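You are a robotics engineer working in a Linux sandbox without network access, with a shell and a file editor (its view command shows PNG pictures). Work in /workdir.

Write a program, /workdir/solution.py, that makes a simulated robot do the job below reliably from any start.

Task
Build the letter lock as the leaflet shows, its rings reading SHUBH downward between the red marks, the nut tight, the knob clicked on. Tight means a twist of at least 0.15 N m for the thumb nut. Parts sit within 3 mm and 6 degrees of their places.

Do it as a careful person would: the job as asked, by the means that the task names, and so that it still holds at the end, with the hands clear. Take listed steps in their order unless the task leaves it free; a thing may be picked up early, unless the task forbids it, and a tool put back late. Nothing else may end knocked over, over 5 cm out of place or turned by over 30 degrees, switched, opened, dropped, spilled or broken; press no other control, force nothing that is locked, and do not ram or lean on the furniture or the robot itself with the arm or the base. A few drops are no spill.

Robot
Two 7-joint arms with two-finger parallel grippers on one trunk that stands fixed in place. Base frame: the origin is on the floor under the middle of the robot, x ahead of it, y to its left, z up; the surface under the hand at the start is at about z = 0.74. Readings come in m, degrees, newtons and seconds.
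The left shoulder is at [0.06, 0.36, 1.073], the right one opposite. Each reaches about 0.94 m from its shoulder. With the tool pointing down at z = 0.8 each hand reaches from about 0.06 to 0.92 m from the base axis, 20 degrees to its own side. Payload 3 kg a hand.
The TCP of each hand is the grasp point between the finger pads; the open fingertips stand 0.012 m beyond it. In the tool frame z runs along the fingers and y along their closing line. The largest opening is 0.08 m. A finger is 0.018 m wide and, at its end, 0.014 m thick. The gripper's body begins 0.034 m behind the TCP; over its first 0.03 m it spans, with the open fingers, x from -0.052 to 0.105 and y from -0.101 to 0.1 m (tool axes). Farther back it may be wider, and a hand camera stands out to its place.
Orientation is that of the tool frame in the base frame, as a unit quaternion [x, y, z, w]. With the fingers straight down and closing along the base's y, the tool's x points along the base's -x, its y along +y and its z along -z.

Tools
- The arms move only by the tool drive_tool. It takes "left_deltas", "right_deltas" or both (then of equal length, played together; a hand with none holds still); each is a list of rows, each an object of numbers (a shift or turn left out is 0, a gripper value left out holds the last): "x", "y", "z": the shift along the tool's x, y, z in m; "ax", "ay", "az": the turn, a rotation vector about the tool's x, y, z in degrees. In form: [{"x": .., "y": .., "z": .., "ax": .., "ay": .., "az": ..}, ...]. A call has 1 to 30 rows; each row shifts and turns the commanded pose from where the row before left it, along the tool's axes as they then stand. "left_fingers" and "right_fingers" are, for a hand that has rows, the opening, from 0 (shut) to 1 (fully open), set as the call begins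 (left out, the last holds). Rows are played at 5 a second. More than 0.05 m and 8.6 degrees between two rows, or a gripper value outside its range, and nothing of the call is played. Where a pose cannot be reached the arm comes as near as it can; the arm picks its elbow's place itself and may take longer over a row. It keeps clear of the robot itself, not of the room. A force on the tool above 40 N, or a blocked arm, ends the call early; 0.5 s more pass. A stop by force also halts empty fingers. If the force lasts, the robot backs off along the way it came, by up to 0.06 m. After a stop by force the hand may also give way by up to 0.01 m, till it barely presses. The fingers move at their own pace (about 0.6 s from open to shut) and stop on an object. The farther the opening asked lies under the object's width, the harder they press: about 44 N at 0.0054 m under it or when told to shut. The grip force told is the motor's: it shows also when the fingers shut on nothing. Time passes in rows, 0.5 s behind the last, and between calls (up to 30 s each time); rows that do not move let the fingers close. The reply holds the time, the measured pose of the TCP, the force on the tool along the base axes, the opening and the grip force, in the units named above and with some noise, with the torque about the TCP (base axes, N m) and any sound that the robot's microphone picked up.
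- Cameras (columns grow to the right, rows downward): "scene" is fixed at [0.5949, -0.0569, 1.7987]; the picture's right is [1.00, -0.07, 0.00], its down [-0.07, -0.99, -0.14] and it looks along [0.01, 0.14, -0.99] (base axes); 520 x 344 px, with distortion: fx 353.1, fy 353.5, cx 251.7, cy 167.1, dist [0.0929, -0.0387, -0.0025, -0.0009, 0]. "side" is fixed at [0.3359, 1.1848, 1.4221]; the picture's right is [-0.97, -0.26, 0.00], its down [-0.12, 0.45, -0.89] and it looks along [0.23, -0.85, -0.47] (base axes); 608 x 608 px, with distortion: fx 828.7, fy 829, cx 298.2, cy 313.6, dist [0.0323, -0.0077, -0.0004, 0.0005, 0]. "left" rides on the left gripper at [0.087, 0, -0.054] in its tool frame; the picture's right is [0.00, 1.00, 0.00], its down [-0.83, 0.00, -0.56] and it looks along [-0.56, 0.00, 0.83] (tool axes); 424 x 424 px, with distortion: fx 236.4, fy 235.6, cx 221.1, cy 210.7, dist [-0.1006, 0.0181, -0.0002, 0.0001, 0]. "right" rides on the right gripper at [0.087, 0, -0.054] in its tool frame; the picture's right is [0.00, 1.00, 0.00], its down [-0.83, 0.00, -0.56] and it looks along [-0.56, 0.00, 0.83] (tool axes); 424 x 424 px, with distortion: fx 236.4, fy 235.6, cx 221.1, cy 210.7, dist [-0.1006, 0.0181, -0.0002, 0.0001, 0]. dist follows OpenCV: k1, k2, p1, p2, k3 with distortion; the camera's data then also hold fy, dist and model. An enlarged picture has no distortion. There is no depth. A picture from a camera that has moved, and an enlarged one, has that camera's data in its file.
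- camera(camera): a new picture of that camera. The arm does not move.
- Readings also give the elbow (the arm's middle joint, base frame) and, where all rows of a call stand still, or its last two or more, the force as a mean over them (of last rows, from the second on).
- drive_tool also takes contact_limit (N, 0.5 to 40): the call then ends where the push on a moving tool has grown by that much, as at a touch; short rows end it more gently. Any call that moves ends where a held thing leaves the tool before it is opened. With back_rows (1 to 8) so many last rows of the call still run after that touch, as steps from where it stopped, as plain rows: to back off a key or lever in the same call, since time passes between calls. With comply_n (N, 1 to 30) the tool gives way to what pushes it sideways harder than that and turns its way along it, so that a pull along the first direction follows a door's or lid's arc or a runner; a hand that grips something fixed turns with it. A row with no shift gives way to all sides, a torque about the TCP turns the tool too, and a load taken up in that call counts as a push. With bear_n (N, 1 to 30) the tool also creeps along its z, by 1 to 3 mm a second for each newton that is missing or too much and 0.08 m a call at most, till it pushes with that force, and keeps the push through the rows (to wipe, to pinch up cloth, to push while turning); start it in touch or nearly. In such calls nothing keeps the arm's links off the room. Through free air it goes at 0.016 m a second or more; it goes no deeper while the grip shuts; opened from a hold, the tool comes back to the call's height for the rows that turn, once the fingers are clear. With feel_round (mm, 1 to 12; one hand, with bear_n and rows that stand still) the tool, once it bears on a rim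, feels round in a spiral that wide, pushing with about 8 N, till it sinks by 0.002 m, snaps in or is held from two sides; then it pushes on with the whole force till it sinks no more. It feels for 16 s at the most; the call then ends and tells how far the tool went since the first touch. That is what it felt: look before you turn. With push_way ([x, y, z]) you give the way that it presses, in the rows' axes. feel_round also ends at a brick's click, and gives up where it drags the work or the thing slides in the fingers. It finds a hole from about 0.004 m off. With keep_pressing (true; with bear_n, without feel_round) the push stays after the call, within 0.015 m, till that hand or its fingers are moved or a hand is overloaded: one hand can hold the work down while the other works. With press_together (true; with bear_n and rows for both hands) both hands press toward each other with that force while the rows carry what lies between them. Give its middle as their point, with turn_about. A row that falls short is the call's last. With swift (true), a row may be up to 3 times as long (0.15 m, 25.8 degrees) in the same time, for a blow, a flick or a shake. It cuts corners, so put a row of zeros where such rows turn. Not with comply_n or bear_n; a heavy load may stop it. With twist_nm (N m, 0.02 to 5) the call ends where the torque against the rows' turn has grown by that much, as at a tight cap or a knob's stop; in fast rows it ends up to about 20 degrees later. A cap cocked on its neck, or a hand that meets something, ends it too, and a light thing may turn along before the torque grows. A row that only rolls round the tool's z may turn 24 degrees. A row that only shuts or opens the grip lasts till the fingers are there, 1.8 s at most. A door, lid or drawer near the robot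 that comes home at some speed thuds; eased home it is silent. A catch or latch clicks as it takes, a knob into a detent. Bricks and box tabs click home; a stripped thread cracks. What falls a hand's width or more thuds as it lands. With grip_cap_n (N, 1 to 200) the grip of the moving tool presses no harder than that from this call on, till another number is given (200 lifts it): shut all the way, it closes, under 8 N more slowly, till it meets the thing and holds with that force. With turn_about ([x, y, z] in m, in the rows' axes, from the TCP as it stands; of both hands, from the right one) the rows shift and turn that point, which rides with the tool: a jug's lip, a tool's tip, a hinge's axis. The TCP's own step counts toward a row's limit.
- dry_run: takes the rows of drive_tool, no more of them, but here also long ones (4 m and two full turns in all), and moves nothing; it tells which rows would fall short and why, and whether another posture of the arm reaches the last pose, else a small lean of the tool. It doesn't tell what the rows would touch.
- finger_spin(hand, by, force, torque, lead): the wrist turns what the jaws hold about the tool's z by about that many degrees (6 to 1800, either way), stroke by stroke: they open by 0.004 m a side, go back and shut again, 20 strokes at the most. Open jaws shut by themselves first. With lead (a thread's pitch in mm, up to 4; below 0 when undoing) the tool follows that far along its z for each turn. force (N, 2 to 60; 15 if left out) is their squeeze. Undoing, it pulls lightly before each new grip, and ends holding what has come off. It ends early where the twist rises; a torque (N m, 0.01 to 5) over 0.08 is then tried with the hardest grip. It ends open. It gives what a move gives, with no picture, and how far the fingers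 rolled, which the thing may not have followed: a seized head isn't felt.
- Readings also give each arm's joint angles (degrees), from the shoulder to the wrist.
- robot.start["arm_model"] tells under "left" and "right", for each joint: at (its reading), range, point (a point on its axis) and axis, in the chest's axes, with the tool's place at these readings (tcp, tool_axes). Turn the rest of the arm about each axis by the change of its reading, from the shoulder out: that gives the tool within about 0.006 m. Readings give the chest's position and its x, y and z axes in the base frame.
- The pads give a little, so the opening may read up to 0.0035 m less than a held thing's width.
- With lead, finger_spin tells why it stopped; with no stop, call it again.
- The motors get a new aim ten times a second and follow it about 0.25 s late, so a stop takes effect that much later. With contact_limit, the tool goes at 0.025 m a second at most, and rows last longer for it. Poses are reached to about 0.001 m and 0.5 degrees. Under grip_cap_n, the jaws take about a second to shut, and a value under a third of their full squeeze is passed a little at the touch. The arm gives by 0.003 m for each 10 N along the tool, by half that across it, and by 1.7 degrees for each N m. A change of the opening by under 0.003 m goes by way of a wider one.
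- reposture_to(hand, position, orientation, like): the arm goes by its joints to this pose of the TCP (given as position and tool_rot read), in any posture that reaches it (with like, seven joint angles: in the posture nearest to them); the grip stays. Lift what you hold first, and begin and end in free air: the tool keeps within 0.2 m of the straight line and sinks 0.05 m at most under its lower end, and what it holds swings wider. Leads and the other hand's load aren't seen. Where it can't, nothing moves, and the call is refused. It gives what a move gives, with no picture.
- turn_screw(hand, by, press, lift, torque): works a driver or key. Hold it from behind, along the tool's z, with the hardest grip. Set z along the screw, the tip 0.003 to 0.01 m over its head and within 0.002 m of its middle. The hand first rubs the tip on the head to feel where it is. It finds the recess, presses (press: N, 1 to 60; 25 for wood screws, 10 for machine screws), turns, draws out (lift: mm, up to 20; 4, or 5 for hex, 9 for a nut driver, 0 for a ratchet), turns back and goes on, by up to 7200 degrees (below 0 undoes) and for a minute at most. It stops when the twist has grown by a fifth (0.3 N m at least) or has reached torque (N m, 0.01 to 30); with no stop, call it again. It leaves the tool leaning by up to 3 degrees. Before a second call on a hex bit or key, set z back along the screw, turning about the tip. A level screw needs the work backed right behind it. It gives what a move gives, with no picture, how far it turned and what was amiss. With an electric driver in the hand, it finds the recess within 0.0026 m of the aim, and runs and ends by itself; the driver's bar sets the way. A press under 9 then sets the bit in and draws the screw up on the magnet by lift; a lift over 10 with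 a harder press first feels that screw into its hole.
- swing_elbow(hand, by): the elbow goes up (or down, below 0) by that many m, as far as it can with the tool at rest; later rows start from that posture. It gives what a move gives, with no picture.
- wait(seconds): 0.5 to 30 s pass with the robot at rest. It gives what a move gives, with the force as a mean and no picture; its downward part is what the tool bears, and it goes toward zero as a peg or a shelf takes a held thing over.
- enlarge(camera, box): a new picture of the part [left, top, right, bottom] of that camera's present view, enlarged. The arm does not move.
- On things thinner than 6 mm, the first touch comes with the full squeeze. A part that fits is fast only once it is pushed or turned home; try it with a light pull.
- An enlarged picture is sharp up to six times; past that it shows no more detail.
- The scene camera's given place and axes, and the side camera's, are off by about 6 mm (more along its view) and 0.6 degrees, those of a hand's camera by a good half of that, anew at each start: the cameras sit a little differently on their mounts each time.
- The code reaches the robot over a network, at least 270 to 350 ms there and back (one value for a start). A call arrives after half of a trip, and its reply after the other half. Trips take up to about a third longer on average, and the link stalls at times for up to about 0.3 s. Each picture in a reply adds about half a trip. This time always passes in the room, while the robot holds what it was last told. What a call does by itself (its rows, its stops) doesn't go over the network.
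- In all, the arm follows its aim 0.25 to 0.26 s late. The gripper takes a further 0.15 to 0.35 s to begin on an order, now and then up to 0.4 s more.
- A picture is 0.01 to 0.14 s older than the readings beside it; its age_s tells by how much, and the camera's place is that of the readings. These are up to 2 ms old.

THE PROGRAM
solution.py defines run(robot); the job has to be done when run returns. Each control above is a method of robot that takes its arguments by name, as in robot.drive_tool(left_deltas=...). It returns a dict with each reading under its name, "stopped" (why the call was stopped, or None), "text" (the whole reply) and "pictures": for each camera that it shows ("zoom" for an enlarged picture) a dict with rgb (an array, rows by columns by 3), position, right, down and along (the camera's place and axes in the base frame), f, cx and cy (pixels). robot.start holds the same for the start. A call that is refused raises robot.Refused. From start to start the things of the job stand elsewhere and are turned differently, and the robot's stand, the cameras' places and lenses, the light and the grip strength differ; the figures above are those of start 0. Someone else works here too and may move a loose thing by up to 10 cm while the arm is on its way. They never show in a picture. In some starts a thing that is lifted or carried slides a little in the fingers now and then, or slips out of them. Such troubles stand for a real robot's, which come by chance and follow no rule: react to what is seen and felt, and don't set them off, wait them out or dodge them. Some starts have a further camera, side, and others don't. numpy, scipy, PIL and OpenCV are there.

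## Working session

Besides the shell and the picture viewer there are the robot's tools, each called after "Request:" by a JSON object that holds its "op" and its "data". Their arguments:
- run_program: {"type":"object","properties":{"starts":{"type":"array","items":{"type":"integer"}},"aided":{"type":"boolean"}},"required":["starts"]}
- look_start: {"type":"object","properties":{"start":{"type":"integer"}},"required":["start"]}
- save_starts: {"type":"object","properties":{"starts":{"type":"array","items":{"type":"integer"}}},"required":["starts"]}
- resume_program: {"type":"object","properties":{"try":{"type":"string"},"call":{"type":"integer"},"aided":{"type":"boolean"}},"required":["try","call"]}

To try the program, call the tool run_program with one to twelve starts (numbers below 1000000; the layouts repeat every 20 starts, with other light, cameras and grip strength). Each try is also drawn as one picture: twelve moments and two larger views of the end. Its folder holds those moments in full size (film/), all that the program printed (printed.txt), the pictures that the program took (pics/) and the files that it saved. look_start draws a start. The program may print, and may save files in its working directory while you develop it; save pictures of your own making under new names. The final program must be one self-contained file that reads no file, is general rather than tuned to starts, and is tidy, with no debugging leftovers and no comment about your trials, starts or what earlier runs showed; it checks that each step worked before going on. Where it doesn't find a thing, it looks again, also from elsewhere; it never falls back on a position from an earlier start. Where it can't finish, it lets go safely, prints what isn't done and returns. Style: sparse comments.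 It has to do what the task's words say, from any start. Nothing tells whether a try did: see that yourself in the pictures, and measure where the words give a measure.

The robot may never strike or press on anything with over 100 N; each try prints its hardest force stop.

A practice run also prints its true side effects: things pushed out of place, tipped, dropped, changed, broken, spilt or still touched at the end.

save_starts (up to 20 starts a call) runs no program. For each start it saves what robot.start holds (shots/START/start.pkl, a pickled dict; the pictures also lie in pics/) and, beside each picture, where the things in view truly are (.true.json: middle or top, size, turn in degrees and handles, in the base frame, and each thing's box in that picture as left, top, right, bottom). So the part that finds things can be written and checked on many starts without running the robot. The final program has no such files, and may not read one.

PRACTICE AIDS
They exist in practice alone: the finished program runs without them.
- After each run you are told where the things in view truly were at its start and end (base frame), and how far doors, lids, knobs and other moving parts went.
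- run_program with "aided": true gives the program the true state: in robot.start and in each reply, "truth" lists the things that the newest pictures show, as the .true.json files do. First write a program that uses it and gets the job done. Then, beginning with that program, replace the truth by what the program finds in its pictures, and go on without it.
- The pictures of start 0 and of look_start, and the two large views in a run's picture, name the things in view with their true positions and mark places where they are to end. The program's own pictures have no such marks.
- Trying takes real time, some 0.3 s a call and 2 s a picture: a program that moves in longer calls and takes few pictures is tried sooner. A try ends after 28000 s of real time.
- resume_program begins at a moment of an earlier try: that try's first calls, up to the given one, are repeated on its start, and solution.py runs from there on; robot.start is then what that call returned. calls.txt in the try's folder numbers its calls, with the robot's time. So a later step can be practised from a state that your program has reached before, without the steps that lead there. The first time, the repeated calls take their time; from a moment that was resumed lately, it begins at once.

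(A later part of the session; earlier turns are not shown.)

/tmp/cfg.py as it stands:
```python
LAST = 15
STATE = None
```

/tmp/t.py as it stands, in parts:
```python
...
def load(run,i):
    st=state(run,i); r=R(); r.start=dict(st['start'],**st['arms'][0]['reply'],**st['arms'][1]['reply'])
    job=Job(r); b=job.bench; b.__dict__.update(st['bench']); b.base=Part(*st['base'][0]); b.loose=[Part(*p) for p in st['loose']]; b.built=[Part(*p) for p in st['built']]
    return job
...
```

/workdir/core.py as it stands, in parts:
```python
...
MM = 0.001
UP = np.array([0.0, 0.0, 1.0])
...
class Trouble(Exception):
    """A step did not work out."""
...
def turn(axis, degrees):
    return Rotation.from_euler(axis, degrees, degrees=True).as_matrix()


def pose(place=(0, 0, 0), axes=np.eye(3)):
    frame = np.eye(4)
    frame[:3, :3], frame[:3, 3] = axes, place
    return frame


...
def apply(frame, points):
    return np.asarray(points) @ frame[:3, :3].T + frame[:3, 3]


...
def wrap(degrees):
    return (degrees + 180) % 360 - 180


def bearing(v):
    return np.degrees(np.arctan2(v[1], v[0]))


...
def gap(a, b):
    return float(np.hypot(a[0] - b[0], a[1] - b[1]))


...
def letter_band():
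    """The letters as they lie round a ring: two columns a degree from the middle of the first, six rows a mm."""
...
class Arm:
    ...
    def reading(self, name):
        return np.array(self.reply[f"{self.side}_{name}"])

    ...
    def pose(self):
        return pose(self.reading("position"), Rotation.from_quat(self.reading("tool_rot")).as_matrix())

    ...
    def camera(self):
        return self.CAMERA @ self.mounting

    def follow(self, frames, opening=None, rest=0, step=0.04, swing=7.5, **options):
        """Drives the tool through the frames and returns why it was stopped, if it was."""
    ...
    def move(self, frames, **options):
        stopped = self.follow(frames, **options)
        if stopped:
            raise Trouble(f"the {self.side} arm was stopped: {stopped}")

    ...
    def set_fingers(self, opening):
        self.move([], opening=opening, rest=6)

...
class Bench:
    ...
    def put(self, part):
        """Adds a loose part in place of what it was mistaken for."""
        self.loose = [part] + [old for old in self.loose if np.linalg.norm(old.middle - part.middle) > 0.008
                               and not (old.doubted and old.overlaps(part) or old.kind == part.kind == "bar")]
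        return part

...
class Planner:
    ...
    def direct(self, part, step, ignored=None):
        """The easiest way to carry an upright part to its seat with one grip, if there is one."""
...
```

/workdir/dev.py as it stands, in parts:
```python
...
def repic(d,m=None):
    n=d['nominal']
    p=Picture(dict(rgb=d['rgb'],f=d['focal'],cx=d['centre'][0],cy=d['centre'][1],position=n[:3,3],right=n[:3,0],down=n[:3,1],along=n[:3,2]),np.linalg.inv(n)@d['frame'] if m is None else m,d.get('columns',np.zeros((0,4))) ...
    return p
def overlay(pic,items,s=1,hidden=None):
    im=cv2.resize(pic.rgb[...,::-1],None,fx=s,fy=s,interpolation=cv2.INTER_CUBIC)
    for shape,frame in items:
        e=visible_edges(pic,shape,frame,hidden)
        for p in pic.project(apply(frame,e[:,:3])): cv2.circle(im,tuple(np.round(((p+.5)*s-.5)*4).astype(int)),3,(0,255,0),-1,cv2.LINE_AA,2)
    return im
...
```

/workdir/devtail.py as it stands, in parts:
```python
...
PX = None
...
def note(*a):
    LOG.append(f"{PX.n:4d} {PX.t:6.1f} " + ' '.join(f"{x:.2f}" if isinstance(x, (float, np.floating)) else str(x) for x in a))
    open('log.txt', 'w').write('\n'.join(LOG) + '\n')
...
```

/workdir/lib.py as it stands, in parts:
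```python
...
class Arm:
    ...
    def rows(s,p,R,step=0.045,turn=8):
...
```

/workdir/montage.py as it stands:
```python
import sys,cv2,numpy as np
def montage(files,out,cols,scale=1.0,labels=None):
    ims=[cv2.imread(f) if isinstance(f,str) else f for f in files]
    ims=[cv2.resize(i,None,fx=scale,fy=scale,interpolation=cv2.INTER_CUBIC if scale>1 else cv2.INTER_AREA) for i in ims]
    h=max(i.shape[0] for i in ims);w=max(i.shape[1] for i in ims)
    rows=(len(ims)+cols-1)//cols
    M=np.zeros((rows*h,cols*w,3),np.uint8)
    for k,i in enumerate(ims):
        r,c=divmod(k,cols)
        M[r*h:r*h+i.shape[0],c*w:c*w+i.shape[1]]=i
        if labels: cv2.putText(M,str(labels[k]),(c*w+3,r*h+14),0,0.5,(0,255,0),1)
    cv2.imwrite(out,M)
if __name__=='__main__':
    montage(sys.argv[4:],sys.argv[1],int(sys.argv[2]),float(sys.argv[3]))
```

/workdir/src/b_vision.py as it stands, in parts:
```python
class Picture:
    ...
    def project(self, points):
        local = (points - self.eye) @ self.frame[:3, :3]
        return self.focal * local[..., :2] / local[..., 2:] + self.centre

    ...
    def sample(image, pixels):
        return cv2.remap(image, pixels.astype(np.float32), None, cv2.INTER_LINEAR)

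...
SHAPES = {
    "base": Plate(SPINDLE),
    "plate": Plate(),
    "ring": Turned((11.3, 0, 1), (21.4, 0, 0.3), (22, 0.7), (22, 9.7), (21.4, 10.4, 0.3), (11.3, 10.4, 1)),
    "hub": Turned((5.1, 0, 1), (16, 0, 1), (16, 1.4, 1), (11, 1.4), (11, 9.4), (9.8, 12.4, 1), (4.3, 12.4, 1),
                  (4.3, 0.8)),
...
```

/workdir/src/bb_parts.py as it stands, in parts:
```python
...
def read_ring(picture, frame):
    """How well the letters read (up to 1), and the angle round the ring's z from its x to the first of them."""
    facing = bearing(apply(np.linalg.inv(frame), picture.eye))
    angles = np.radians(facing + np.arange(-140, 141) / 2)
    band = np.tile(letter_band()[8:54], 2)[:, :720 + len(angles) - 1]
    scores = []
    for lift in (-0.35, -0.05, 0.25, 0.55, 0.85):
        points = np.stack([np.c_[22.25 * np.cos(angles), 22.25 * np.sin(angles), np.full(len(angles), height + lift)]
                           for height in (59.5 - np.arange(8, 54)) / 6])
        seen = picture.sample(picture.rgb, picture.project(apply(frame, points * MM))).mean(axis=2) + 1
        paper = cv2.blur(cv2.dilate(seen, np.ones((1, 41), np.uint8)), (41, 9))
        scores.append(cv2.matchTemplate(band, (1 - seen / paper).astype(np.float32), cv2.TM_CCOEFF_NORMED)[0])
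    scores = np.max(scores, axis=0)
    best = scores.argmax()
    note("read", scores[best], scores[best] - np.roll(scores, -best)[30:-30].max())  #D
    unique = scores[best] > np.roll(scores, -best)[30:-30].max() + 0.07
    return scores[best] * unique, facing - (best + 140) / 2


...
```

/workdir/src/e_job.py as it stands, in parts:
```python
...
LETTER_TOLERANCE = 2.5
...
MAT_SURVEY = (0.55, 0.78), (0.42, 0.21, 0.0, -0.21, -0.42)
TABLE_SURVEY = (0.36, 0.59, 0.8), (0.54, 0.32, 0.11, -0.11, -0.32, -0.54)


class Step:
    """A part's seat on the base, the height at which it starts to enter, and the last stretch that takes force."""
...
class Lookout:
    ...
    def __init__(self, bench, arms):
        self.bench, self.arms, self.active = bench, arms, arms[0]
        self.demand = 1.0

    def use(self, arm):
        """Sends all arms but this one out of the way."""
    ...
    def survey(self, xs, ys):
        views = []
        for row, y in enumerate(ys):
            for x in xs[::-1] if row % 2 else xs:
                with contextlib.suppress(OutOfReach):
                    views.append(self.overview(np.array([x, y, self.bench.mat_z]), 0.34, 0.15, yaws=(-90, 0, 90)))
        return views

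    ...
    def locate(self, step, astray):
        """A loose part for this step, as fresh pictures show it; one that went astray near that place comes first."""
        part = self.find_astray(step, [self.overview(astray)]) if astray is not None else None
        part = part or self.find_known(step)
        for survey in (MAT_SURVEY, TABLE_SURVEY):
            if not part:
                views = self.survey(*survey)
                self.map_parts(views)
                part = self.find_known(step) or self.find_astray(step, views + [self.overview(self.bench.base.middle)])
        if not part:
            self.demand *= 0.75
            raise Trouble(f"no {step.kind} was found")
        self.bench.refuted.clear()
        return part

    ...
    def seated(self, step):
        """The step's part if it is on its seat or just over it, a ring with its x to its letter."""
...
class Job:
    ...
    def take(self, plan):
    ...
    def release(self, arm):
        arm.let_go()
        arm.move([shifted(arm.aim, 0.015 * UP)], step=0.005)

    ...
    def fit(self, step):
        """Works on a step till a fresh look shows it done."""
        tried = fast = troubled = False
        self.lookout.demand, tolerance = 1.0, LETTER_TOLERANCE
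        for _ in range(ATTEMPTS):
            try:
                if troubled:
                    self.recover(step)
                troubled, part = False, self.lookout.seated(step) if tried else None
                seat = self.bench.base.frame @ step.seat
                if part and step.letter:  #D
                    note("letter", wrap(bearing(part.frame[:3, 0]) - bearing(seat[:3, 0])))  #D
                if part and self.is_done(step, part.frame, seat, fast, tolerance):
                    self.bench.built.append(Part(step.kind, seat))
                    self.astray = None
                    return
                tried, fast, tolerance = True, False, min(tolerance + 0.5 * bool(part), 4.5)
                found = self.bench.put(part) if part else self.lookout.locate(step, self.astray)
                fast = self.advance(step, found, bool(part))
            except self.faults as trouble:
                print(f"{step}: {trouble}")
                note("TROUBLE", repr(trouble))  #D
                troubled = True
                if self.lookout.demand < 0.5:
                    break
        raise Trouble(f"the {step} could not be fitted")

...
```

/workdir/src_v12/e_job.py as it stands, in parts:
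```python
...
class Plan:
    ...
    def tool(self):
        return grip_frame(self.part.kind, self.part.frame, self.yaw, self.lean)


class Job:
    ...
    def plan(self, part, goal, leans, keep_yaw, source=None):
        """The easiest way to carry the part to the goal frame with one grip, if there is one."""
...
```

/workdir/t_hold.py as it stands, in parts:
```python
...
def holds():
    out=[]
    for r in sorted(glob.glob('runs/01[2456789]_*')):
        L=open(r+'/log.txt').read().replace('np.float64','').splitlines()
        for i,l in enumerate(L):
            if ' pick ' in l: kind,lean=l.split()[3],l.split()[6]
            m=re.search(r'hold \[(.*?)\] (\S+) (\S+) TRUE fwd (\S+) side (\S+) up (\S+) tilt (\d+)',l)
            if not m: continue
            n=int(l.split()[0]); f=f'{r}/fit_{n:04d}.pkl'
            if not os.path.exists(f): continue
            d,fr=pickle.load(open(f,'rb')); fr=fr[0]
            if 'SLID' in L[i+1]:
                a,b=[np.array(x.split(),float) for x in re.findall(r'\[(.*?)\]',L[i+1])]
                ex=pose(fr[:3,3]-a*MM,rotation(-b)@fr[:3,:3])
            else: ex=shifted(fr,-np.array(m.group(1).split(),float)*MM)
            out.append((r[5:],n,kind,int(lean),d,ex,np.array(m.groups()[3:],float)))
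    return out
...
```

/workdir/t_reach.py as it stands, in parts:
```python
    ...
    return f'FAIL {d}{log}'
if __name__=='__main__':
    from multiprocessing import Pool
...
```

```bash
cd /workdir && cat > t_lift.py <<'E'
from dev import *
def scan(picture, frame, lifts):
    facing = bearing(apply(np.linalg.inv(frame), picture.eye))
    angles = np.radians(facing + np.arange(-140, 141) / 2)
    band = np.tile(letter_band()[8:54], 2)[:, :720 + len(angles) - 1]
    scores = []
    for lift in lifts:
        points = np.stack([np.c_[22.25 * np.cos(angles), 22.25 * np.sin(angles), np.full(len(angles), height + lift)] for height in (59.5 - np.arange(8, 54)) / 6])
        seen = picture.sample(picture.rgb, picture.project(apply(frame, points * MM))).mean(axis=2) + 1
        paper = cv2.blur(cv2.dilate(seen, np.ones((1, 41), np.uint8)), (41, 9))
        scores.append(cv2.matchTemplate(band, (1 - seen / paper).astype(np.float32), cv2.TM_CCOEFF_NORMED)[0])
    return np.array(scores), facing
if __name__=='__main__':
    L=np.arange(-2.75,2.6,0.3)
    over = pose(0.0104 * UP, turn("x", 180))
    for n in ('0427','0457','0507','0509'):
        d,fr=pickle.load(open(f'runs/019_start62/fit_{n}.pkl','rb')); p=repic(d)
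        for c in (np.eye(4),over):
            S,f=scan(p,fr[0]@c,L); print(n,(fr[0]@c)[2,2].round(),(S.max(1)*100).round().astype(int),L[S.max(1).argmax()].round(2),S.max(0).argmax())
    ims=[]
    for n in ('0427','0457','0507','0509'):
        d,fr=pickle.load(open(f'runs/019_start62/fit_{n}.pkl','rb')); p=repic(d); ims.append(cv2.resize(overlay(p,[(SHAPES['ring'],fr[0])]),(450,450)))
    cv2.imwrite('v/m.png',np.hstack(ims))
E
python3 t_lift.py
```

```text
0427 1.0 [42 45 47 48 48 47 49 49 57 69 80 89 91 87 77 68 59 53] 0.85 345
0427 -1.0 [38 39 41 43 43 46 51 56 61 64 63 61 57 51 50 52 52 52] -0.05 94
0457 -1.0 [50 52 53 58 66 73 77 76 69 58 49 42 39 37 36 33 30 29] -0.95 291
0457 1.0 [16 19 22 25 27 28 31 35 39 41 40 39 43 50 55 56 54 53] 1.75 148
0507 1.0 [20 20 21 23 24 25 26 26 30 33 35 35 33 37 44 48 49 45] 2.05 226
0507 -1.0 [42 41 48 60 72 80 79 70 56 45 37 35 34 37 41 42 40 36] -1.25 213
0509 1.0 [27 29 30 32 34 37 39 41 43 44 44 44 43 45 53 60 64 62] 2.05 708
0509 -1.0 [48 53 61 69 75 76 70 61 52 49 49 49 47 47 48 48 46 42] -1.25 92
```

View /workdir/v/m.png

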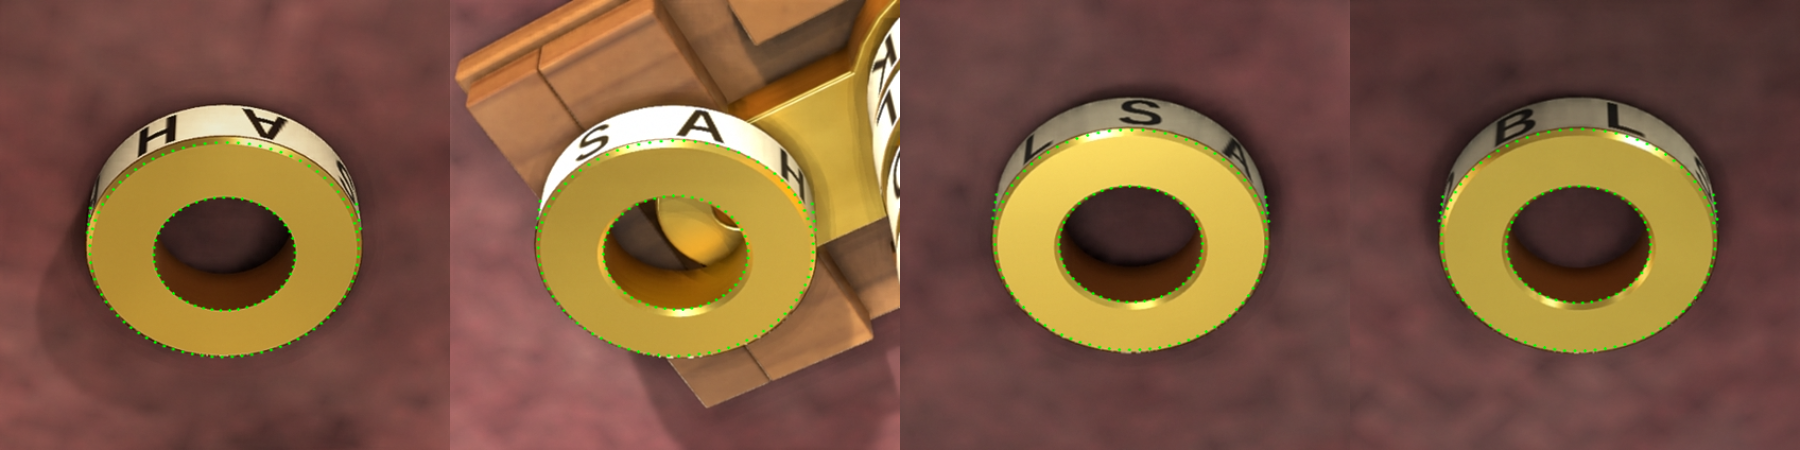

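```bash
cd /workdir && cat > /tmp/l.py <<'E'
import sys; sys.path.insert(0,'/workdir')
from t_lift import *
L=np.arange(-0.95,2.1,0.3); over = pose(0.0104 * UP, turn("x", 180)); rows=[]
for run in sorted(glob.glob('runs/01[4679]_*')):
    if not os.path.exists(run+'/log.txt'): continue
    for line in open(run+'/log.txt'):
        w=line.split()
        if len(w)>3 and w[2]=='examine' and w[3]=='ring' and float(w[-3])>0.7:
            f=f'{run}/fit_{int(w[0]):04d}.pkl'
            if not os.path.exists(f): continue
            d,fr=pickle.load(open(f,'rb')); p=repic(d); F=fr[0] if fr[0][2,2]>0 else fr[0]@over
            S=[scan(p,F@c,L*s)[0].max(1) for c,s in ((np.eye(4),1),(over,-1))]
            use=(L>-0.4)&(L<1.5); a,b=S[0][use].max(),S[1][use].max(); k=int(b>a)
            rows.append((k,L[S[k].argmax()],max(a,b),min(a,b)))
            if k or abs(a-b)<0.12 or max(a,b)<0.72: print(f,np.array(rows[-1]))
R=np.array(rows); print(len(R)); print(np.unique(R[R[:,0]==0,1].round(2),return_counts=True)); print(R[R[:,0]==0].min(0),R[R[:,0]==0].max(0))
E
OMP_NUM_THREADS=1 python3 /tmp/l.py
```

```text
runs/016_start54/fit_0454.pkl [0.   0.85 0.68 0.58]
runs/016_start55/fit_0127.pkl [1.   0.85 0.91 0.58]
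runs/019_start62/fit_0457.pkl [1.   0.85 0.78 0.55]
runs/019_start62/fit_0507.pkl [1.   1.15 0.8  0.44]
runs/019_start62/fit_0509.pkl [1.   1.45 0.76 0.53]
runs/019_start62/fit_0535.pkl [1.   1.15 0.79 0.44]
runs/019_start62/fit_0537.pkl [1.   1.45 0.75 0.53]
runs/019_start62/fit_0545.pkl [1.   1.15 0.77 0.43]
runs/019_start62/fit_0547.pkl [1.   1.45 0.75 0.52]
runs/019_start62/fit_0627.pkl [1.   1.15 0.78 0.42]
runs/019_start62/fit_0629.pkl [1.   1.45 0.75 0.53]
runs/019_start62/fit_0637.pkl [1.   1.15 0.78 0.43]
runs/019_start62/fit_0639.pkl [1.   1.45 0.75 0.52]
runs/019_start62/fit_0676.pkl [1.   1.15 0.78 0.42]
runs/019_start62/fit_0678.pkl [1.   1.45 0.75 0.52]
runs/019_start62/fit_0709.pkl [1.   1.15 0.8  0.44]
runs/019_start62/fit_0711.pkl [1.   1.15 0.76 0.54]
runs/019_start62/fit_0737.pkl [1.   1.15 0.79 0.45]
runs/019_start62/fit_0739.pkl [1.   1.45 0.75 0.54]
runs/019_start62/fit_0831.pkl [1.   1.15 0.78 0.43]
runs/019_start62/fit_0833.pkl [1.   1.45 0.75 0.53]
runs/019_start62/fit_0906.pkl [1.   1.15 0.79 0.43]
runs/019_start62/fit_0908.pkl [1.   1.15 0.75 0.52]
runs/019_start62/fit_0934.pkl [1.   1.15 0.78 0.43]
runs/019_start62/fit_0936.pkl [1.   1.15 0.75 0.53]
runs/019_start62/fit_0952.pkl [1.   1.15 0.8  0.44]
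runs/019_start62/fit_0954.pkl [1.   1.45 0.76 0.53]
runs/019_start62/fit_1026.pkl [1.   1.15 0.77 0.41]
runs/019_start62/fit_1028.pkl [1.   1.45 0.75 0.53]
runs/019_start74/fit_0492.pkl [0.   0.55 0.68 0.55]
212
(array([0.55, 0.85]), array([145,  39]))
[0.   0.55 0.68 0.55] [0.   0.85 0.97 0.78]
```

```bash
cd /workdir && cat > ed.py <<'E'
def sub(f,a,b,n=1):
    f='/workdir/src/'+f; s=open(f).read(); assert s.count(a)==n,(f,a,s.count(a))
    open(f,'w').write(s.replace(a,b))
E
python3 - <<'E'
from ed import sub
sub('bb_parts.py','for lift in (-0.35, -0.05, 0.25, 0.55, 0.85):','for lift in np.arange(-0.05, 1.5, 0.3) * frame[2, 2]:')
sub('e_job.py','''(0.54, 0.32, 0.11, -0.11, -0.32, -0.54)
''','''(0.54, 0.32, 0.11, -0.11, -0.32, -0.54)
# Each new search looks from another side, in case of glare.
SIGHTS = -UP, turn("y", -18) @ -UP, turn("x", 18) @ -UP
''')
sub('e_job.py','''        self.demand = 1.0

    def use''','''        self.searches = 0

    @property
    def demand(self):
        """How clear a part has to look: less after each search in vain."""
        return 0.75 ** self.searches

    def use''')
sub('e_job.py','''        views = []
        for row, y in enumerate(ys):''','''        views, options = [], dict(wanted=SIGHTS[self.searches], yaws=(-90, 0, 90))
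        for row, y in enumerate(ys):''')
sub('e_job.py','0.34, 0.15, yaws=(-90, 0, 90)))','0.34, 0.15, **options))')
sub('e_job.py','self.demand *= 0.75','self.searches += 1')
sub('e_job.py','self.lookout.demand, tolerance = 1.0, LETTER_TOLERANCE','self.lookout.searches, tolerance = 0, LETTER_TOLERANCE')
sub('e_job.py','if self.lookout.demand < 0.5:','if self.lookout.searches == len(SIGHTS):')
sub('e_job.py','''                note("TROUBLE", repr(trouble))  #D
        raise Trouble("the work place''','''                note("TROUBLE", repr(trouble))  #D
                self.lookout.searches += 1
        raise Trouble("the work place''')
E
cat > nuttail.py <<'E'
def yaws():
    T = PX.r.camera(camera='scene').get('truth') or []; axis = PX.job.bench.base.frame[:3, 3]
    T = sorted((t for t in T if gap(t['centre'], axis) < .03 and t['name'] != 'steel hub'), key=lambda t: t['centre'][2])
    return [(t['name'][-5:], round(float(t['yaw']), 1)) for t in T] + [round(float(T[-1]['centre'][2]), 5)]
def measure(job, limits, sign=1):
    b, L = job.bench, job.lookout; step = job.steps[13]; old = b.built.pop(13)
    part = b.put(L.seated(step) or old); plan = job.planner.direct(part, step); job.take(plan); arm = plan.arm
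    note('M start', yaws())
    for limit in limits:
        y0 = bearing(arm.pose[:3, 0]); t0 = arm.reading('ft_torque')[2]
        stop = arm.follow([arm.aim @ pose(axes=turn('z', sign * 20))], swing=0.8, twist_nm=limit)
        note('M', limit, bool(stop), 'turned', wrap(y0 - bearing(arm.pose[:3, 0])), 'tq', t0, arm.reading('ft_torque')[2], arm.opening / MM, yaws())
        arm.set_fingers(0.042); arm.move([pose(arm.aim[:3, 3], plan.tool[:3, :3])], rest=2); arm.set_fingers(0)
    job.release(arm); b.built.insert(13, old); note('M end', yaws())
_begin = begin
def begin(robot):
    job, first = _begin(robot); PX.job = job; PX.capped = True; return job, first
_finish = Job.finish
def finish(self):
    try: EXPERIMENT(self)
    except Exception:
        import traceback; note('CHECK failed', traceback.format_exc())
    _finish(self)
Job.finish = finish
E
cat > /tmp/exp.py <<'E'
def EXPERIMENT(job):
    measure(job, (0.1, 0.15, 0.2, 0.25, 0.3, 0.35, 0.4, 0.45, 0.5, 0.6))
    measure(job, (0.1, 0.15, 0.2, 0.25, 0.3, 0.35, 0.4, 0.5), -1)
E
./mk.sh 14 runs/019_start53/state_13.pkl && ./build.sh /tmp/cfg.py devtail.py nuttail.py /tmp/exp.py; sed -n 640,650p runs/019_start53/calls.txt; grep -n "INJECT\|== step" runs/019_start53/log.txt | cut -c1-100
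```

```text
1846 solution.py
1873 solution.py
640 1520.5 s drive_tool
641 1522.8 s drive_tool
642 1524.4 s drive_tool
643 1525.7 s drive_tool
644 1528.9 s drive_tool
645 1529.2 s enlarge
646 1534.4 s drive_tool
647 1538.6 s drive_tool
648 1538.9 s enlarge
649 1543.9 s drive_tool
650 1544.3 s enlarge
6:  55  131.5 == step 0 hub call 55
31:  91  212.0 == step 1 ring H call 91
41: 110  246.2 INJECT ring at [581.1 -67.8 891.4] [(array([ 576., -104.,  763.]), 0)]
78: 162  381.0 == step 2 hub call 162
88: 183  419.4 INJECT hub at [629.8  15.5 892.8] [(array([691.,  49., 764.]), 0)]
119: 228  535.9 == step 3 ring B call 228
144: 262  624.1 == step 4 hub call 262
169: 297  700.6 == step 5 ring U call 297
195: 327  770.3 == step 6 hub call 327
220: 362  846.0 == step 7 ring H call 362
245: 393  921.8 == step 8 hub call 393
253: 412  957.0 INJECT hub at [653.4 122.5 893.3] [(array([652., 164., 764.]), 0)]
282: 455 1065.5 == step 9 ring S call 455
307: 486 1134.7 == step 10 spacer call 486
333: 520 1202.9 == step 11 bar call 520
344: 542 1242.3 INJECT bar at [552.8  81.5 950.2] [(array([501.,  40., 764.]), 90)]
379: 606 1450.9 == step 12 plate call 606
409: 645 1528.9 == step 13 nut call 645
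417: 663 1567.3 INJECT nut at [ 703.4 -142.7  890.3] [(array([ 702., -215.,  767.]), 180)]
491: 783 2071.8 == step 14 knob call 783
516: 815 2139.2 == step 15 end call 815
```

Request:
{"op": "resume_program", "data": {"try": "019_start53", "call": 645, "aided": true}}

```text
start 53: the program ran to its end; ended at 2328 s after 213 calls; force stops 0; side effects: none; picture: runs/020_start53/film.png
truly, at the start (base frame, m): steel hub middle [0.574, 0.113, 0.764], turned -90.0 degrees; letter ring middle [0.574, -0.137, 0.763], turned -20.0 degrees; steel hub middle [0.574, 0.181, 0.764], turned -90.0 degrees; letter ring middle [0.574, -0.215, 0.763], turned 110.0 degrees; steel hub middle [0.574, 0.249, 0.764], turned -90.0 degrees; letter ring middle [0.574, -0.293, 0.763], turned -130.0 degrees; steel hub middle [0.644, 0.147, 0.764], turned -90.0 degrees; letter ring middle [0.649, -0.176, 0.763], turned 40.0 degrees; steel hub middle [0.644, 0.215, 0.764], turned -90.0 degrees; letter ring middle [0.649, -0.254, 0.763], turned -70.0 degrees; copper spacer middle [0.526, 0.073, 0.762], turned 5.0 degrees; shackle bar middle [0.734, -0.152, 0.811], turned -90.0 degrees; end plate middle [0.734, 0.15, 0.771], turned -90.0 degrees; thumb nut middle [0.734, -0.227, 0.767], turned -90.0 degrees; bar knob middle [0.734, -0.292, 0.771], turned -90.0 degrees; lock spindle middle [0.629, -0.005, 0.812], turned -90.0 degrees
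truly, at the end (base frame, m): steel hub middle [0.629, 0.012, 0.778], turned -89.0 degrees; letter ring middle [0.629, 0.013, 0.791], turned 69.0 degrees; steel hub middle [0.628, 0.013, 0.791], turned 93.0 degrees; letter ring middle [0.629, 0.012, 0.779], turned -113.0 degrees; steel hub middle [0.628, 0.013, 0.803], turned -87.0 degrees; letter ring middle [0.629, 0.013, 0.804], turned 160.0 degrees; steel hub middle [0.629, 0.013, 0.816], turned -64.0 degrees; letter ring middle [0.629, 0.013, 0.816], turned -109.0 degrees; steel hub middle [0.629, 0.013, 0.828], turned -87.0 degrees; letter ring middle [0.629, 0.013, 0.829], turned -20.0 degrees; copper spacer middle [0.629, 0.013, 0.838], turned 5.0 degrees; shackle bar middle [0.629, -0.034, 0.813], turned -63.0 degrees; end plate middle [0.629, -0.005, 0.846], turned -90.0 degrees; thumb nut middle [0.629, 0.013, 0.859], turned -118.0 degrees; bar knob middle [0.734, -0.292, 0.771], turned -90.0 degrees
nut: the right arm was stopped: stopped in row 10 (right hand): the held thing left the tool; the commanded pose is now the measured one
836 2328.3
```

```bash
cd /workdir; cut -c1-260 runs/020_start53/log.txt | grep -v steer
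```

```text
 645    0.0 yaws [-1.5, 0.5, 1.5, 1.5, 0.5] [-90.0]
 645    0.0 == step 13 nut call 645
 650 1543.7 examine nut [ 733.6 -226.7  759.1] 1.06 tilt 0.00
 653 1552.9 pick nut right 145.00 0 [ 0.3 -0.7  0.9] 1.04 cost 4.12
 658 1563.5 grip 29.20 20.7 [-0.6  0.6  0.4]
   [661 drive_tool] stopped in row 10 (right hand): the held thing left the tool; the commanded pose is now the measured one HEARD thud
 661 1569.9 TROUBLE Trouble('the right arm was stopped: stopped in row 10 (right hand): the held thing left the tool; the commanded pose is now the measured one')
 665 1578.6 seated [ 0.3 -6.8 -2.7] 0.26
 667 1583.0 seated [ 1.4 -0.1 -2.5] 0.24
 673 1610.8 astray nut 2.72 [ 684.9 -104.5  767.4] tilt 0.33 [84.7 95.6 94.1] [True, True] 1.06 False
 675 1617.2 examine nut [ 684.5 -105.1  759.4] 1.05 tilt 0.00
 678 1625.9 pick nut right 146.00 0 [ 0.1 -0.6  0.8] 1.00 cost 4.24
 683 1636.4 grip 29.00 21.0 [ 0.4 -0.5 -0.6]
 687 1642.6 hold [-0.9  0.4  0. ] 0.64 29.00 TRUE fwd 0.5 side -0.1 up 0.0 tilt 0
 687 1642.6 SLID [-0.3 -0.1  0.5] [-0.1 -0.1  0. ] 0.67
 687 1642.6 tip [0.  0.2 0. ] 0.56
   [693 drive_tool] stopped in row 5 (right hand): the force on the tool changed by as much as was asked; the commanded pose now l 
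 693 1653.2 lower [0.1 0.2 0.1] [ 0.1  1.6 -1.8]
 694 1659.3 twist 6.48 0.00 -0.04 False 29.00
 695 1679.2 spin [629.4  12.8 872.2] 45.00 360.00 3 None
 696 1710.3 spin [629.2  13.  870.8] 45.00 360.00 3 None
 697 1741.0 spin [629.4  12.7 869.9] 45.10 360.00 3 None
 698 1771.5 spin [629.6  12.7 868.6] 45.10 360.00 3 None
 699 1802.5 spin [629.9  12.  867.5] 45.10 360.00 3 None
 700 1832.9 spin [629.4  12.5 866.2] 45.40 360.00 3 None
 701 1876.7 spin [629.4  12.6 866.3] 45.60 360.00 5 None
   [702 finger_spin] the twist at the wrist rose to the torque asked for 
 702 1928.9 spin [629.   13.6 866.2] 45.80 309.00 6 None
 706 1934.4 seated [0.5 1.1 0.9] 0.98
 711 1948.2 pick nut left -60.37 0 [ 0.7  0.7 -0.5] 0.79 cost 4.00
 716 1958.9 grip 29.10 21.1 [-0.8  0.3  0.1]
 717 1965.9 twist 0.76 -0.06 0.08 False 28.60
   [718 finger_spin] the twist at the wrist rose to the torque asked for 
 718 1994.8 spin [629.4  13.6 866.6] 44.30 185.00 4 None
 722 2001.1 seated [ 1.   0.6 -0.2] 0.89
 725 2008.2 pick nut left -130.37 0 [0.8 0.8 0.5] 0.83 cost 4.00
 730 2019.0 grip 29.10 21.1 [ 1.6 -0.1 -0.8]
   [731 drive_tool] stopped in row 16 (left hand): the torque grew by the amount asked; the commanded pose is now the measured one 
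 731 2024.5 twist -0.06 0.01 -0.01 True 28.20
 736 2035.0 seated [0.5 0.7 0.6] 0.90
 736 2035.0 yaws [-2.5, 0.5, 0.5, 1.5, 0.5] [-90.0]
 736 2035.0 == step 14 knob call 736
 738 2037.0 seated [0.7 0.5 0.1] 0.90
 741 2044.2 pick nut left -130.37 0 [0.6 1.  0.1] 0.82 cost 4.00
 746 2054.8 grip 29.30 21.1 [0.8 0.3 0. ]
 746 2054.8 M start [(' ring', -115.0), (' ring', 68.0), (' ring', 158.0), ('indle', -90.0), (' ring', -111.0), (' ring', -22.0), ('pacer', 3.0), ('plate', -92.0), ('b nut', -120.0), 0.859]
   [747 drive_tool] stopped in row 8 (left hand): the torque grew by the amount asked; the commanded pose is now the measured one 
 747 2058.8 M 0.10 True turned 5.23 tq 0.02 -0.06 28.90 [(' ring', -115.0), (' ring', 67.0), (' ring', 158.0), ('indle', -91.0), (' ring', -111.0), (' ring', -22.0), ('pacer', 3.0), ('plate', -92.0), ('b nut', -120.0), 0.859]
   [751 drive_tool] stopped in row 13 (left hand): the torque grew by the amount asked; the commanded pose is now the measured one 
 751 2070.0 M 0.15 True turned 8.68 tq 0.01 -0.09 28.90 [(' ring', -115.0), (' ring', 67.0), (' ring', 158.0), ('indle', -91.0), (' ring', -111.0), (' ring', -23.0), ('pacer', 3.0), ('plate', -92.0), ('b nut', -120.0), 0.859]
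   [755 drive_tool] stopped in row 22 (left hand): the torque grew by the amount asked; the commanded pose is now the measured one 
 755 2084.1 M 0.20 True turned 15.61 tq 0.01 -0.07 28.70 [(' ring', -116.0), (' ring', 67.0), (' ring', 158.0), ('indle', -91.0), (' ring', -112.0), (' ring', -23.0), ('pacer', 2.0), ('plate', -92.0), ('b nut', -121.0), 0.859]
   [759 drive_tool] stopped in row 26 (left hand): the torque grew by the amount asked; the commanded pose is now the measured one 
 759 2099.3 M 0.25 True turned 18.48 tq 0.02 -0.09 28.30 [(' ring', -116.0), (' ring', 67.0), (' ring', 157.0), ('indle', -91.0), (' ring', -112.0), (' ring', -23.0), ('pacer', 2.0), ('plate', -93.0), ('b nut', -121.0), 0.859]
   [763 drive_tool] stopped in row 26 (left hand): the torque grew by the amount asked; the commanded pose is now the measured one 
 763 2114.6 M 0.30 True turned 18.84 tq 0.04 0.00 28.40 [(' ring', -116.0), (' ring', 67.0), (' ring', 157.0), ('indle', -91.0), (' ring', -112.0), (' ring', -23.0), ('pacer', 2.0), ('plate', -93.0), ('b nut', -122.0), 0.859]
 767 2130.0 M 0.35 False turned 19.52 tq -0.06 0.23 28.60 [(' ring', -116.0), (' ring', 67.0), (' ring', 157.0), ('indle', -91.0), (' ring', -112.0), (' ring', -23.0), ('pacer', 2.0), ('plate', -93.0), ('b nut', -122.0), 0.859]
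 771 2145.2 M 0.40 False turned 19.63 tq 0.01 0.27 28.40 [(' ring', -116.0), (' ring', 67.0), (' ring', 157.0), ('indle', -91.0), (' ring', -112.0), (' ring', -23.0), ('pacer', 2.0), ('plate', -93.0), ('b nut', -123.0), 0.859]
 775 2158.9 M 0.45 False turned 19.78 tq -0.05 0.24 28.30 [(' ring', -116.0), (' ring', 67.0), (' ring', 157.0), ('indle', -91.0), (' ring', -112.0), (' ring', -23.0), ('pacer', 2.0), ('plate', -93.0), ('b nut', -123.0), 0.859]
 779 2171.7 M 0.50 False turned 19.63 tq 0.00 0.22 28.40 [(' ring', -116.0), (' ring', 67.0), (' ring', 157.0), ('indle', -91.0), (' ring', -112.0), (' ring', -23.0), ('pacer', 2.0), ('plate', -93.0), ('b nut', -123.0), 0.859]
 783 2184.9 M 0.60 False turned 19.57 tq 0.00 0.20 28.60 [(' ring', -116.0), (' ring', 67.0), (' ring', 157.0), ('indle', -91.0), (' ring', -112.0), (' ring', -23.0), ('pacer', 2.0), ('plate', -93.0), ('b nut', -123.0), 0.859]
 788 2196.1 M end [(' ring', -116.0), (' ring', 67.0), (' ring', 157.0), ('indle', -91.0), (' ring', -112.0), (' ring', -23.0), ('pacer', 2.0), ('plate', -93.0), ('b nut', -123.0), 0.859]
 791 2202.4 seated [ 1.2  0.4 -0. ] 0.89
 794 2209.6 pick nut left -130.37 0 [1.1 0.5 0.3] 0.84 cost 4.00
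 799 2220.2 grip 29.40 20.7 [-0.6  0.1 -0.1]
 799 2220.2 M start [(' ring', -116.0), (' ring', 67.0), (' ring', 157.0), ('indle', -91.0), (' ring', -112.0), (' ring', -23.0), ('pacer', 2.0), ('plate', -93.0), ('b nut', -123.0), 0.859]
   [800 drive_tool] stopped in row 2 (left hand): the torque grew by the amount asked; the commanded pose is now the measured one 
 800 2221.9 M 0.10 True turned -0.36 tq -0.02 0.05 29.40 [(' ring', -115.0), (' ring', 68.0), (' ring', 158.0), ('indle', -90.0), (' ring', -111.0), (' ring', -22.0), ('pacer', 3.0), ('plate', -92.0), ('b nut', -123.0), 0.859]
   [804 drive_tool] stopped in row 3 (left hand): the torque grew by the amount asked; the commanded pose is now the measured one 
 804 2229.8 M 0.15 True turned -0.98 tq -0.01 0.07 29.50 [(' ring', -114.0), (' ring', 68.0), (' ring', 159.0), ('indle', -90.0), (' ring', -110.0), (' ring', -22.0), ('pacer', 3.0), ('plate', -92.0), ('b nut', -122.0), 0.859]
   [808 drive_tool] stopped in row 3 (left hand): the torque grew by the amount asked; the commanded pose is now the measured one 
 808 2237.7 M 0.20 True turned -0.51 tq -0.02 0.06 29.40 [(' ring', -114.0), (' ring', 68.0), (' ring', 159.0), ('indle', -90.0), (' ring', -110.0), (' ring', -22.0), ('pacer', 3.0), ('plate', -92.0), ('b nut', -122.0), 0.859]
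 812 2252.5 M 0.25 False turned -19.68 tq -0.02 -0.08 29.00 [(' ring', -114.0), (' ring', 68.0), (' ring', 159.0), ('indle', -90.0), (' ring', -110.0), (' ring', -22.0), ('pacer', 4.0), ('plate', -91.0), ('b nut', -121.0), 0.859]
 816 2266.4 M 0.30 False turned -19.94 tq -0.01 -0.07 29.40 [(' ring', -114.0), (' ring', 69.0), (' ring', 160.0), ('indle', -89.0), (' ring', -109.0), (' ring', -21.0), ('pacer', 4.0), ('plate', -91.0), ('b nut', -120.0), 0.859]
 820 2280.4 M 0.35 False turned -19.93 tq -0.02 -0.08 29.30 [(' ring', -114.0), (' ring', 69.0), (' ring', 160.0), ('indle', -89.0), (' ring', -109.0), (' ring', -21.0), ('pacer', 4.0), ('plate', -90.0), ('b nut', -119.0), 0.859]
 824 2294.4 M 0.40 False turned -19.94 tq -0.03 -0.06 29.30 [(' ring', -113.0), (' ring', 69.0), (' ring', 160.0), ('indle', -89.0), (' ring', -109.0), (' ring', -21.0), ('pacer', 5.0), ('plate', -90.0), ('b nut', -118.0), 0.859]
 828 2307.9 M 0.50 False turned -19.79 tq -0.02 -0.11 29.70 [(' ring', -113.0), (' ring', 69.0), (' ring', 160.0), ('indle', -89.0), (' ring', -109.0), (' ring', -20.0), ('pacer', 5.0), ('plate', -90.0), ('b nut', -118.0), 0.859]
 833 2318.9 M end [(' ring', -113.0), (' ring', 69.0), (' ring', 160.0), ('indle', -89.0), (' ring', -109.0), (' ring', -20.0), ('pacer', 5.0), ('plate', -90.0), ('b nut', -118.0), 0.859]
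 836 2328.3 finished
```

```bash
cd /workdir && for d in runs/01[4679]_* runs/020*; do [ -f $d/log.txt ] && grep -q twist $d/log.txt && echo "$d grip $(grep -m1 ' grip ' $d/log.txt | awk '{print $5}') $(grep ' twist ' $d/log.txt | grep -v '\[' | awk '{printf "%s:%s ", $4, $7}')"; done; for d in runs/018_*; do echo $d $(grep -c finger_spin $d/calls.txt) $(tail -1 $d/calls.txt); done; awk '/== step 11/{f=1} f' runs/019_start77/log.txt | grep -v steer | cut -c1-200 | head -90
```

```text
runs/014_start0 grip 43.9 
runs/014_start10 grip 37.0 
runs/014_start19 grip 28.5 
runs/014_start2 grip 44.9 
runs/014_start8 grip 30.8 
runs/016_start40 grip 38.9 6.08:False 0.53:True 
runs/016_start41 grip 38.1 6.39:False 0.37:True 
runs/016_start43 grip 20.1 6.72:False 1.01:True 
runs/016_start45 grip 43.0 6.31:False 0.22:True 
runs/016_start47 grip 36.1 6.40:False 1.04:True 
runs/016_start49 grip 39.3 6.16:False 0.11:True 
runs/016_start52 grip 39.5 6.39:False 0.62:True 
runs/016_start55 grip 39.4 6.32:False 0.59:True 
runs/019_start46 grip 22.6 6.72:False -0.15:True 
runs/019_start53 grip 21.8 6.60:False 0.41:True 
runs/019_start54 grip 43.0 7.28:False 0.08:True 
runs/019_start70 grip 42.7 6.83:False 0.25:True 
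runs/019_start72 grip 40.0 6.42:False 0.52:True 
runs/019_start79 grip 42.1 6.32:False 0.36:True 
runs/020_start53 grip 20.7 6.48:False 0.76:False -0.06:True 
runs/018_start100 8 626 1666.3 s drive_tool
runs/018_start101 8 620 1687.0 s drive_tool
runs/018_start102 6 587 1509.3 s drive_tool
runs/018_start103 7 660 1693.2 s drive_tool
runs/018_start104 7 583 1586.3 s drive_tool
runs/018_start105 8 595 1569.4 s drive_tool
runs/018_start106 7 594 1559.3 s drive_tool
runs/018_start107 8 588 1636.3 s drive_tool
runs/018_start108 9 715 1978.8 s drive_tool
runs/018_start109 7 573 1498.0 s drive_tool
runs/018_start110 10 608 1684.0 s drive_tool
runs/018_start111 8 634 1665.0 s drive_tool
 555 1306.8 == step 11 bar call 555
 559 1317.5 examine bar [ 733.1 -152.9  764.4] 1.10 tilt 0.00
 562 1323.7 pick bar right 80.00 0 [ 0.9 -0.8  1.4] 0.82 cost 4.09
 567 1334.2 grip 12.60 27.8 [0.3 0.  0. ]
 571 1340.1 hold [1.3 0.5 0. ] 0.46 12.60 TRUE fwd -1.0 side 0.1 up 0.6 tilt 0
 571 1340.1 SLID [ 1.  -2.   1.1] [-0.3  0.1  0. ] 0.62
   [577 drive_tool] stopped in row 7 (right hand): the force on the tool changed by as much as was asked; the commanded pose now l 
 577 1355.5 lower [0.6 0.1 5.7] [-0.5  0.   0.2]
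   [580 drive_tool] stopped in row 6 (right hand): the force on the tool changed by as much as was asked; the commanded pose now l 
 580 1361.9 lower [1.1 4.6 7.4] [-0.3 -0.4  1.4]
   [584 drive_tool] stopped in row 12 (right hand): the force on the tool changed by as much as was asked; the commanded pose now  
 584 1372.6 lower [-0.8 -0.3 -0.5] [-0.2  0.6  1.1]
 589 1380.6 seated [-1.5 -1.4  1.3] 1.04
 589 1380.6 yaws [-0.5, -0.5, -0.5, -0.5, -0.5] [-90.0]
 589 1380.6 == step 12 plate call 589
 595 1398.9 mark 3.94 1.28
 595 1398.9 examine plate [733.8 168.1 766.3] 1.05 tilt 0.00
 598 1405.7 pick plate left -89.75 0 [-0.4 -0.9 -0.1] 0.96 cost 4.19
 603 1416.1 grip 27.60 27.1 [ 0.9 -0.1 -0.4]
 609 1419.7 INJECT plate at [631.9 -57.  888. ] [(array([685., -30., 770.]), 165)]
   [609 drive_tool] the held thing left the tool (injected) 
 609 1425.0 TROUBLE Trouble('the left arm was stopped: the held thing left the tool (injected)')
 613 1432.4 seated [ 1.6 -0.9  0.1] 0.07
 615 1436.0 seated [-3.8 -1.4 -0. ] 0.12
 622 1457.2 astray plate 2.24 [685.  -30.7 770. ] tilt 14.03 [63.2 99.7 72.5] [True, True] 0.91 False
   [626 drive_tool] stopped in row 11 (right hand): the force on the tool changed by as much as was asked; the commanded pose now  
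 626 1476.1 drag [1.1 1.4 1.8] [34.7 -4.6  0. ] [-0.3 -0.7  0.1] right -60.00 30.00
 627 1479.4 dragged [ 31.2   3.8 -10.6] [-0.9 -0.1  3.5]
 627 1479.4 Traceback (most recent call last):
  File "solution.py", line 1832, in run
    snapshot(job, index); job.fit(job.steps[index])
                          ~~~~~~~^^^^^^^^^^^^^^^^^^
  File "solution.py", line 1730, in fit
    fast = self.advance(step, found, bool(part))
  File "solution.py", line 1687, in advance
    self.relay(part, step)
    ~~~~~~~~~~^^^^^^^^^^^^
  File "solution.py", line 1563, in relay
    self.drag(part)
    ~~~~~~~~~^^^^^^
  File "solution.py", line 1556, in drag
    self.lift(arm)
    ~~~~~~~~~^^^^^
  File "solution.py", line 1842, in lift
    rng = DROP['rng']; p = {'hub': .2, 'ring': .2}.get(arm.held.kind, .4)
                                                       ^^^^^^^^^^^^^
AttributeError: 'NoneType' object has no attribute 'kind'

 631 1489.5 finished
```

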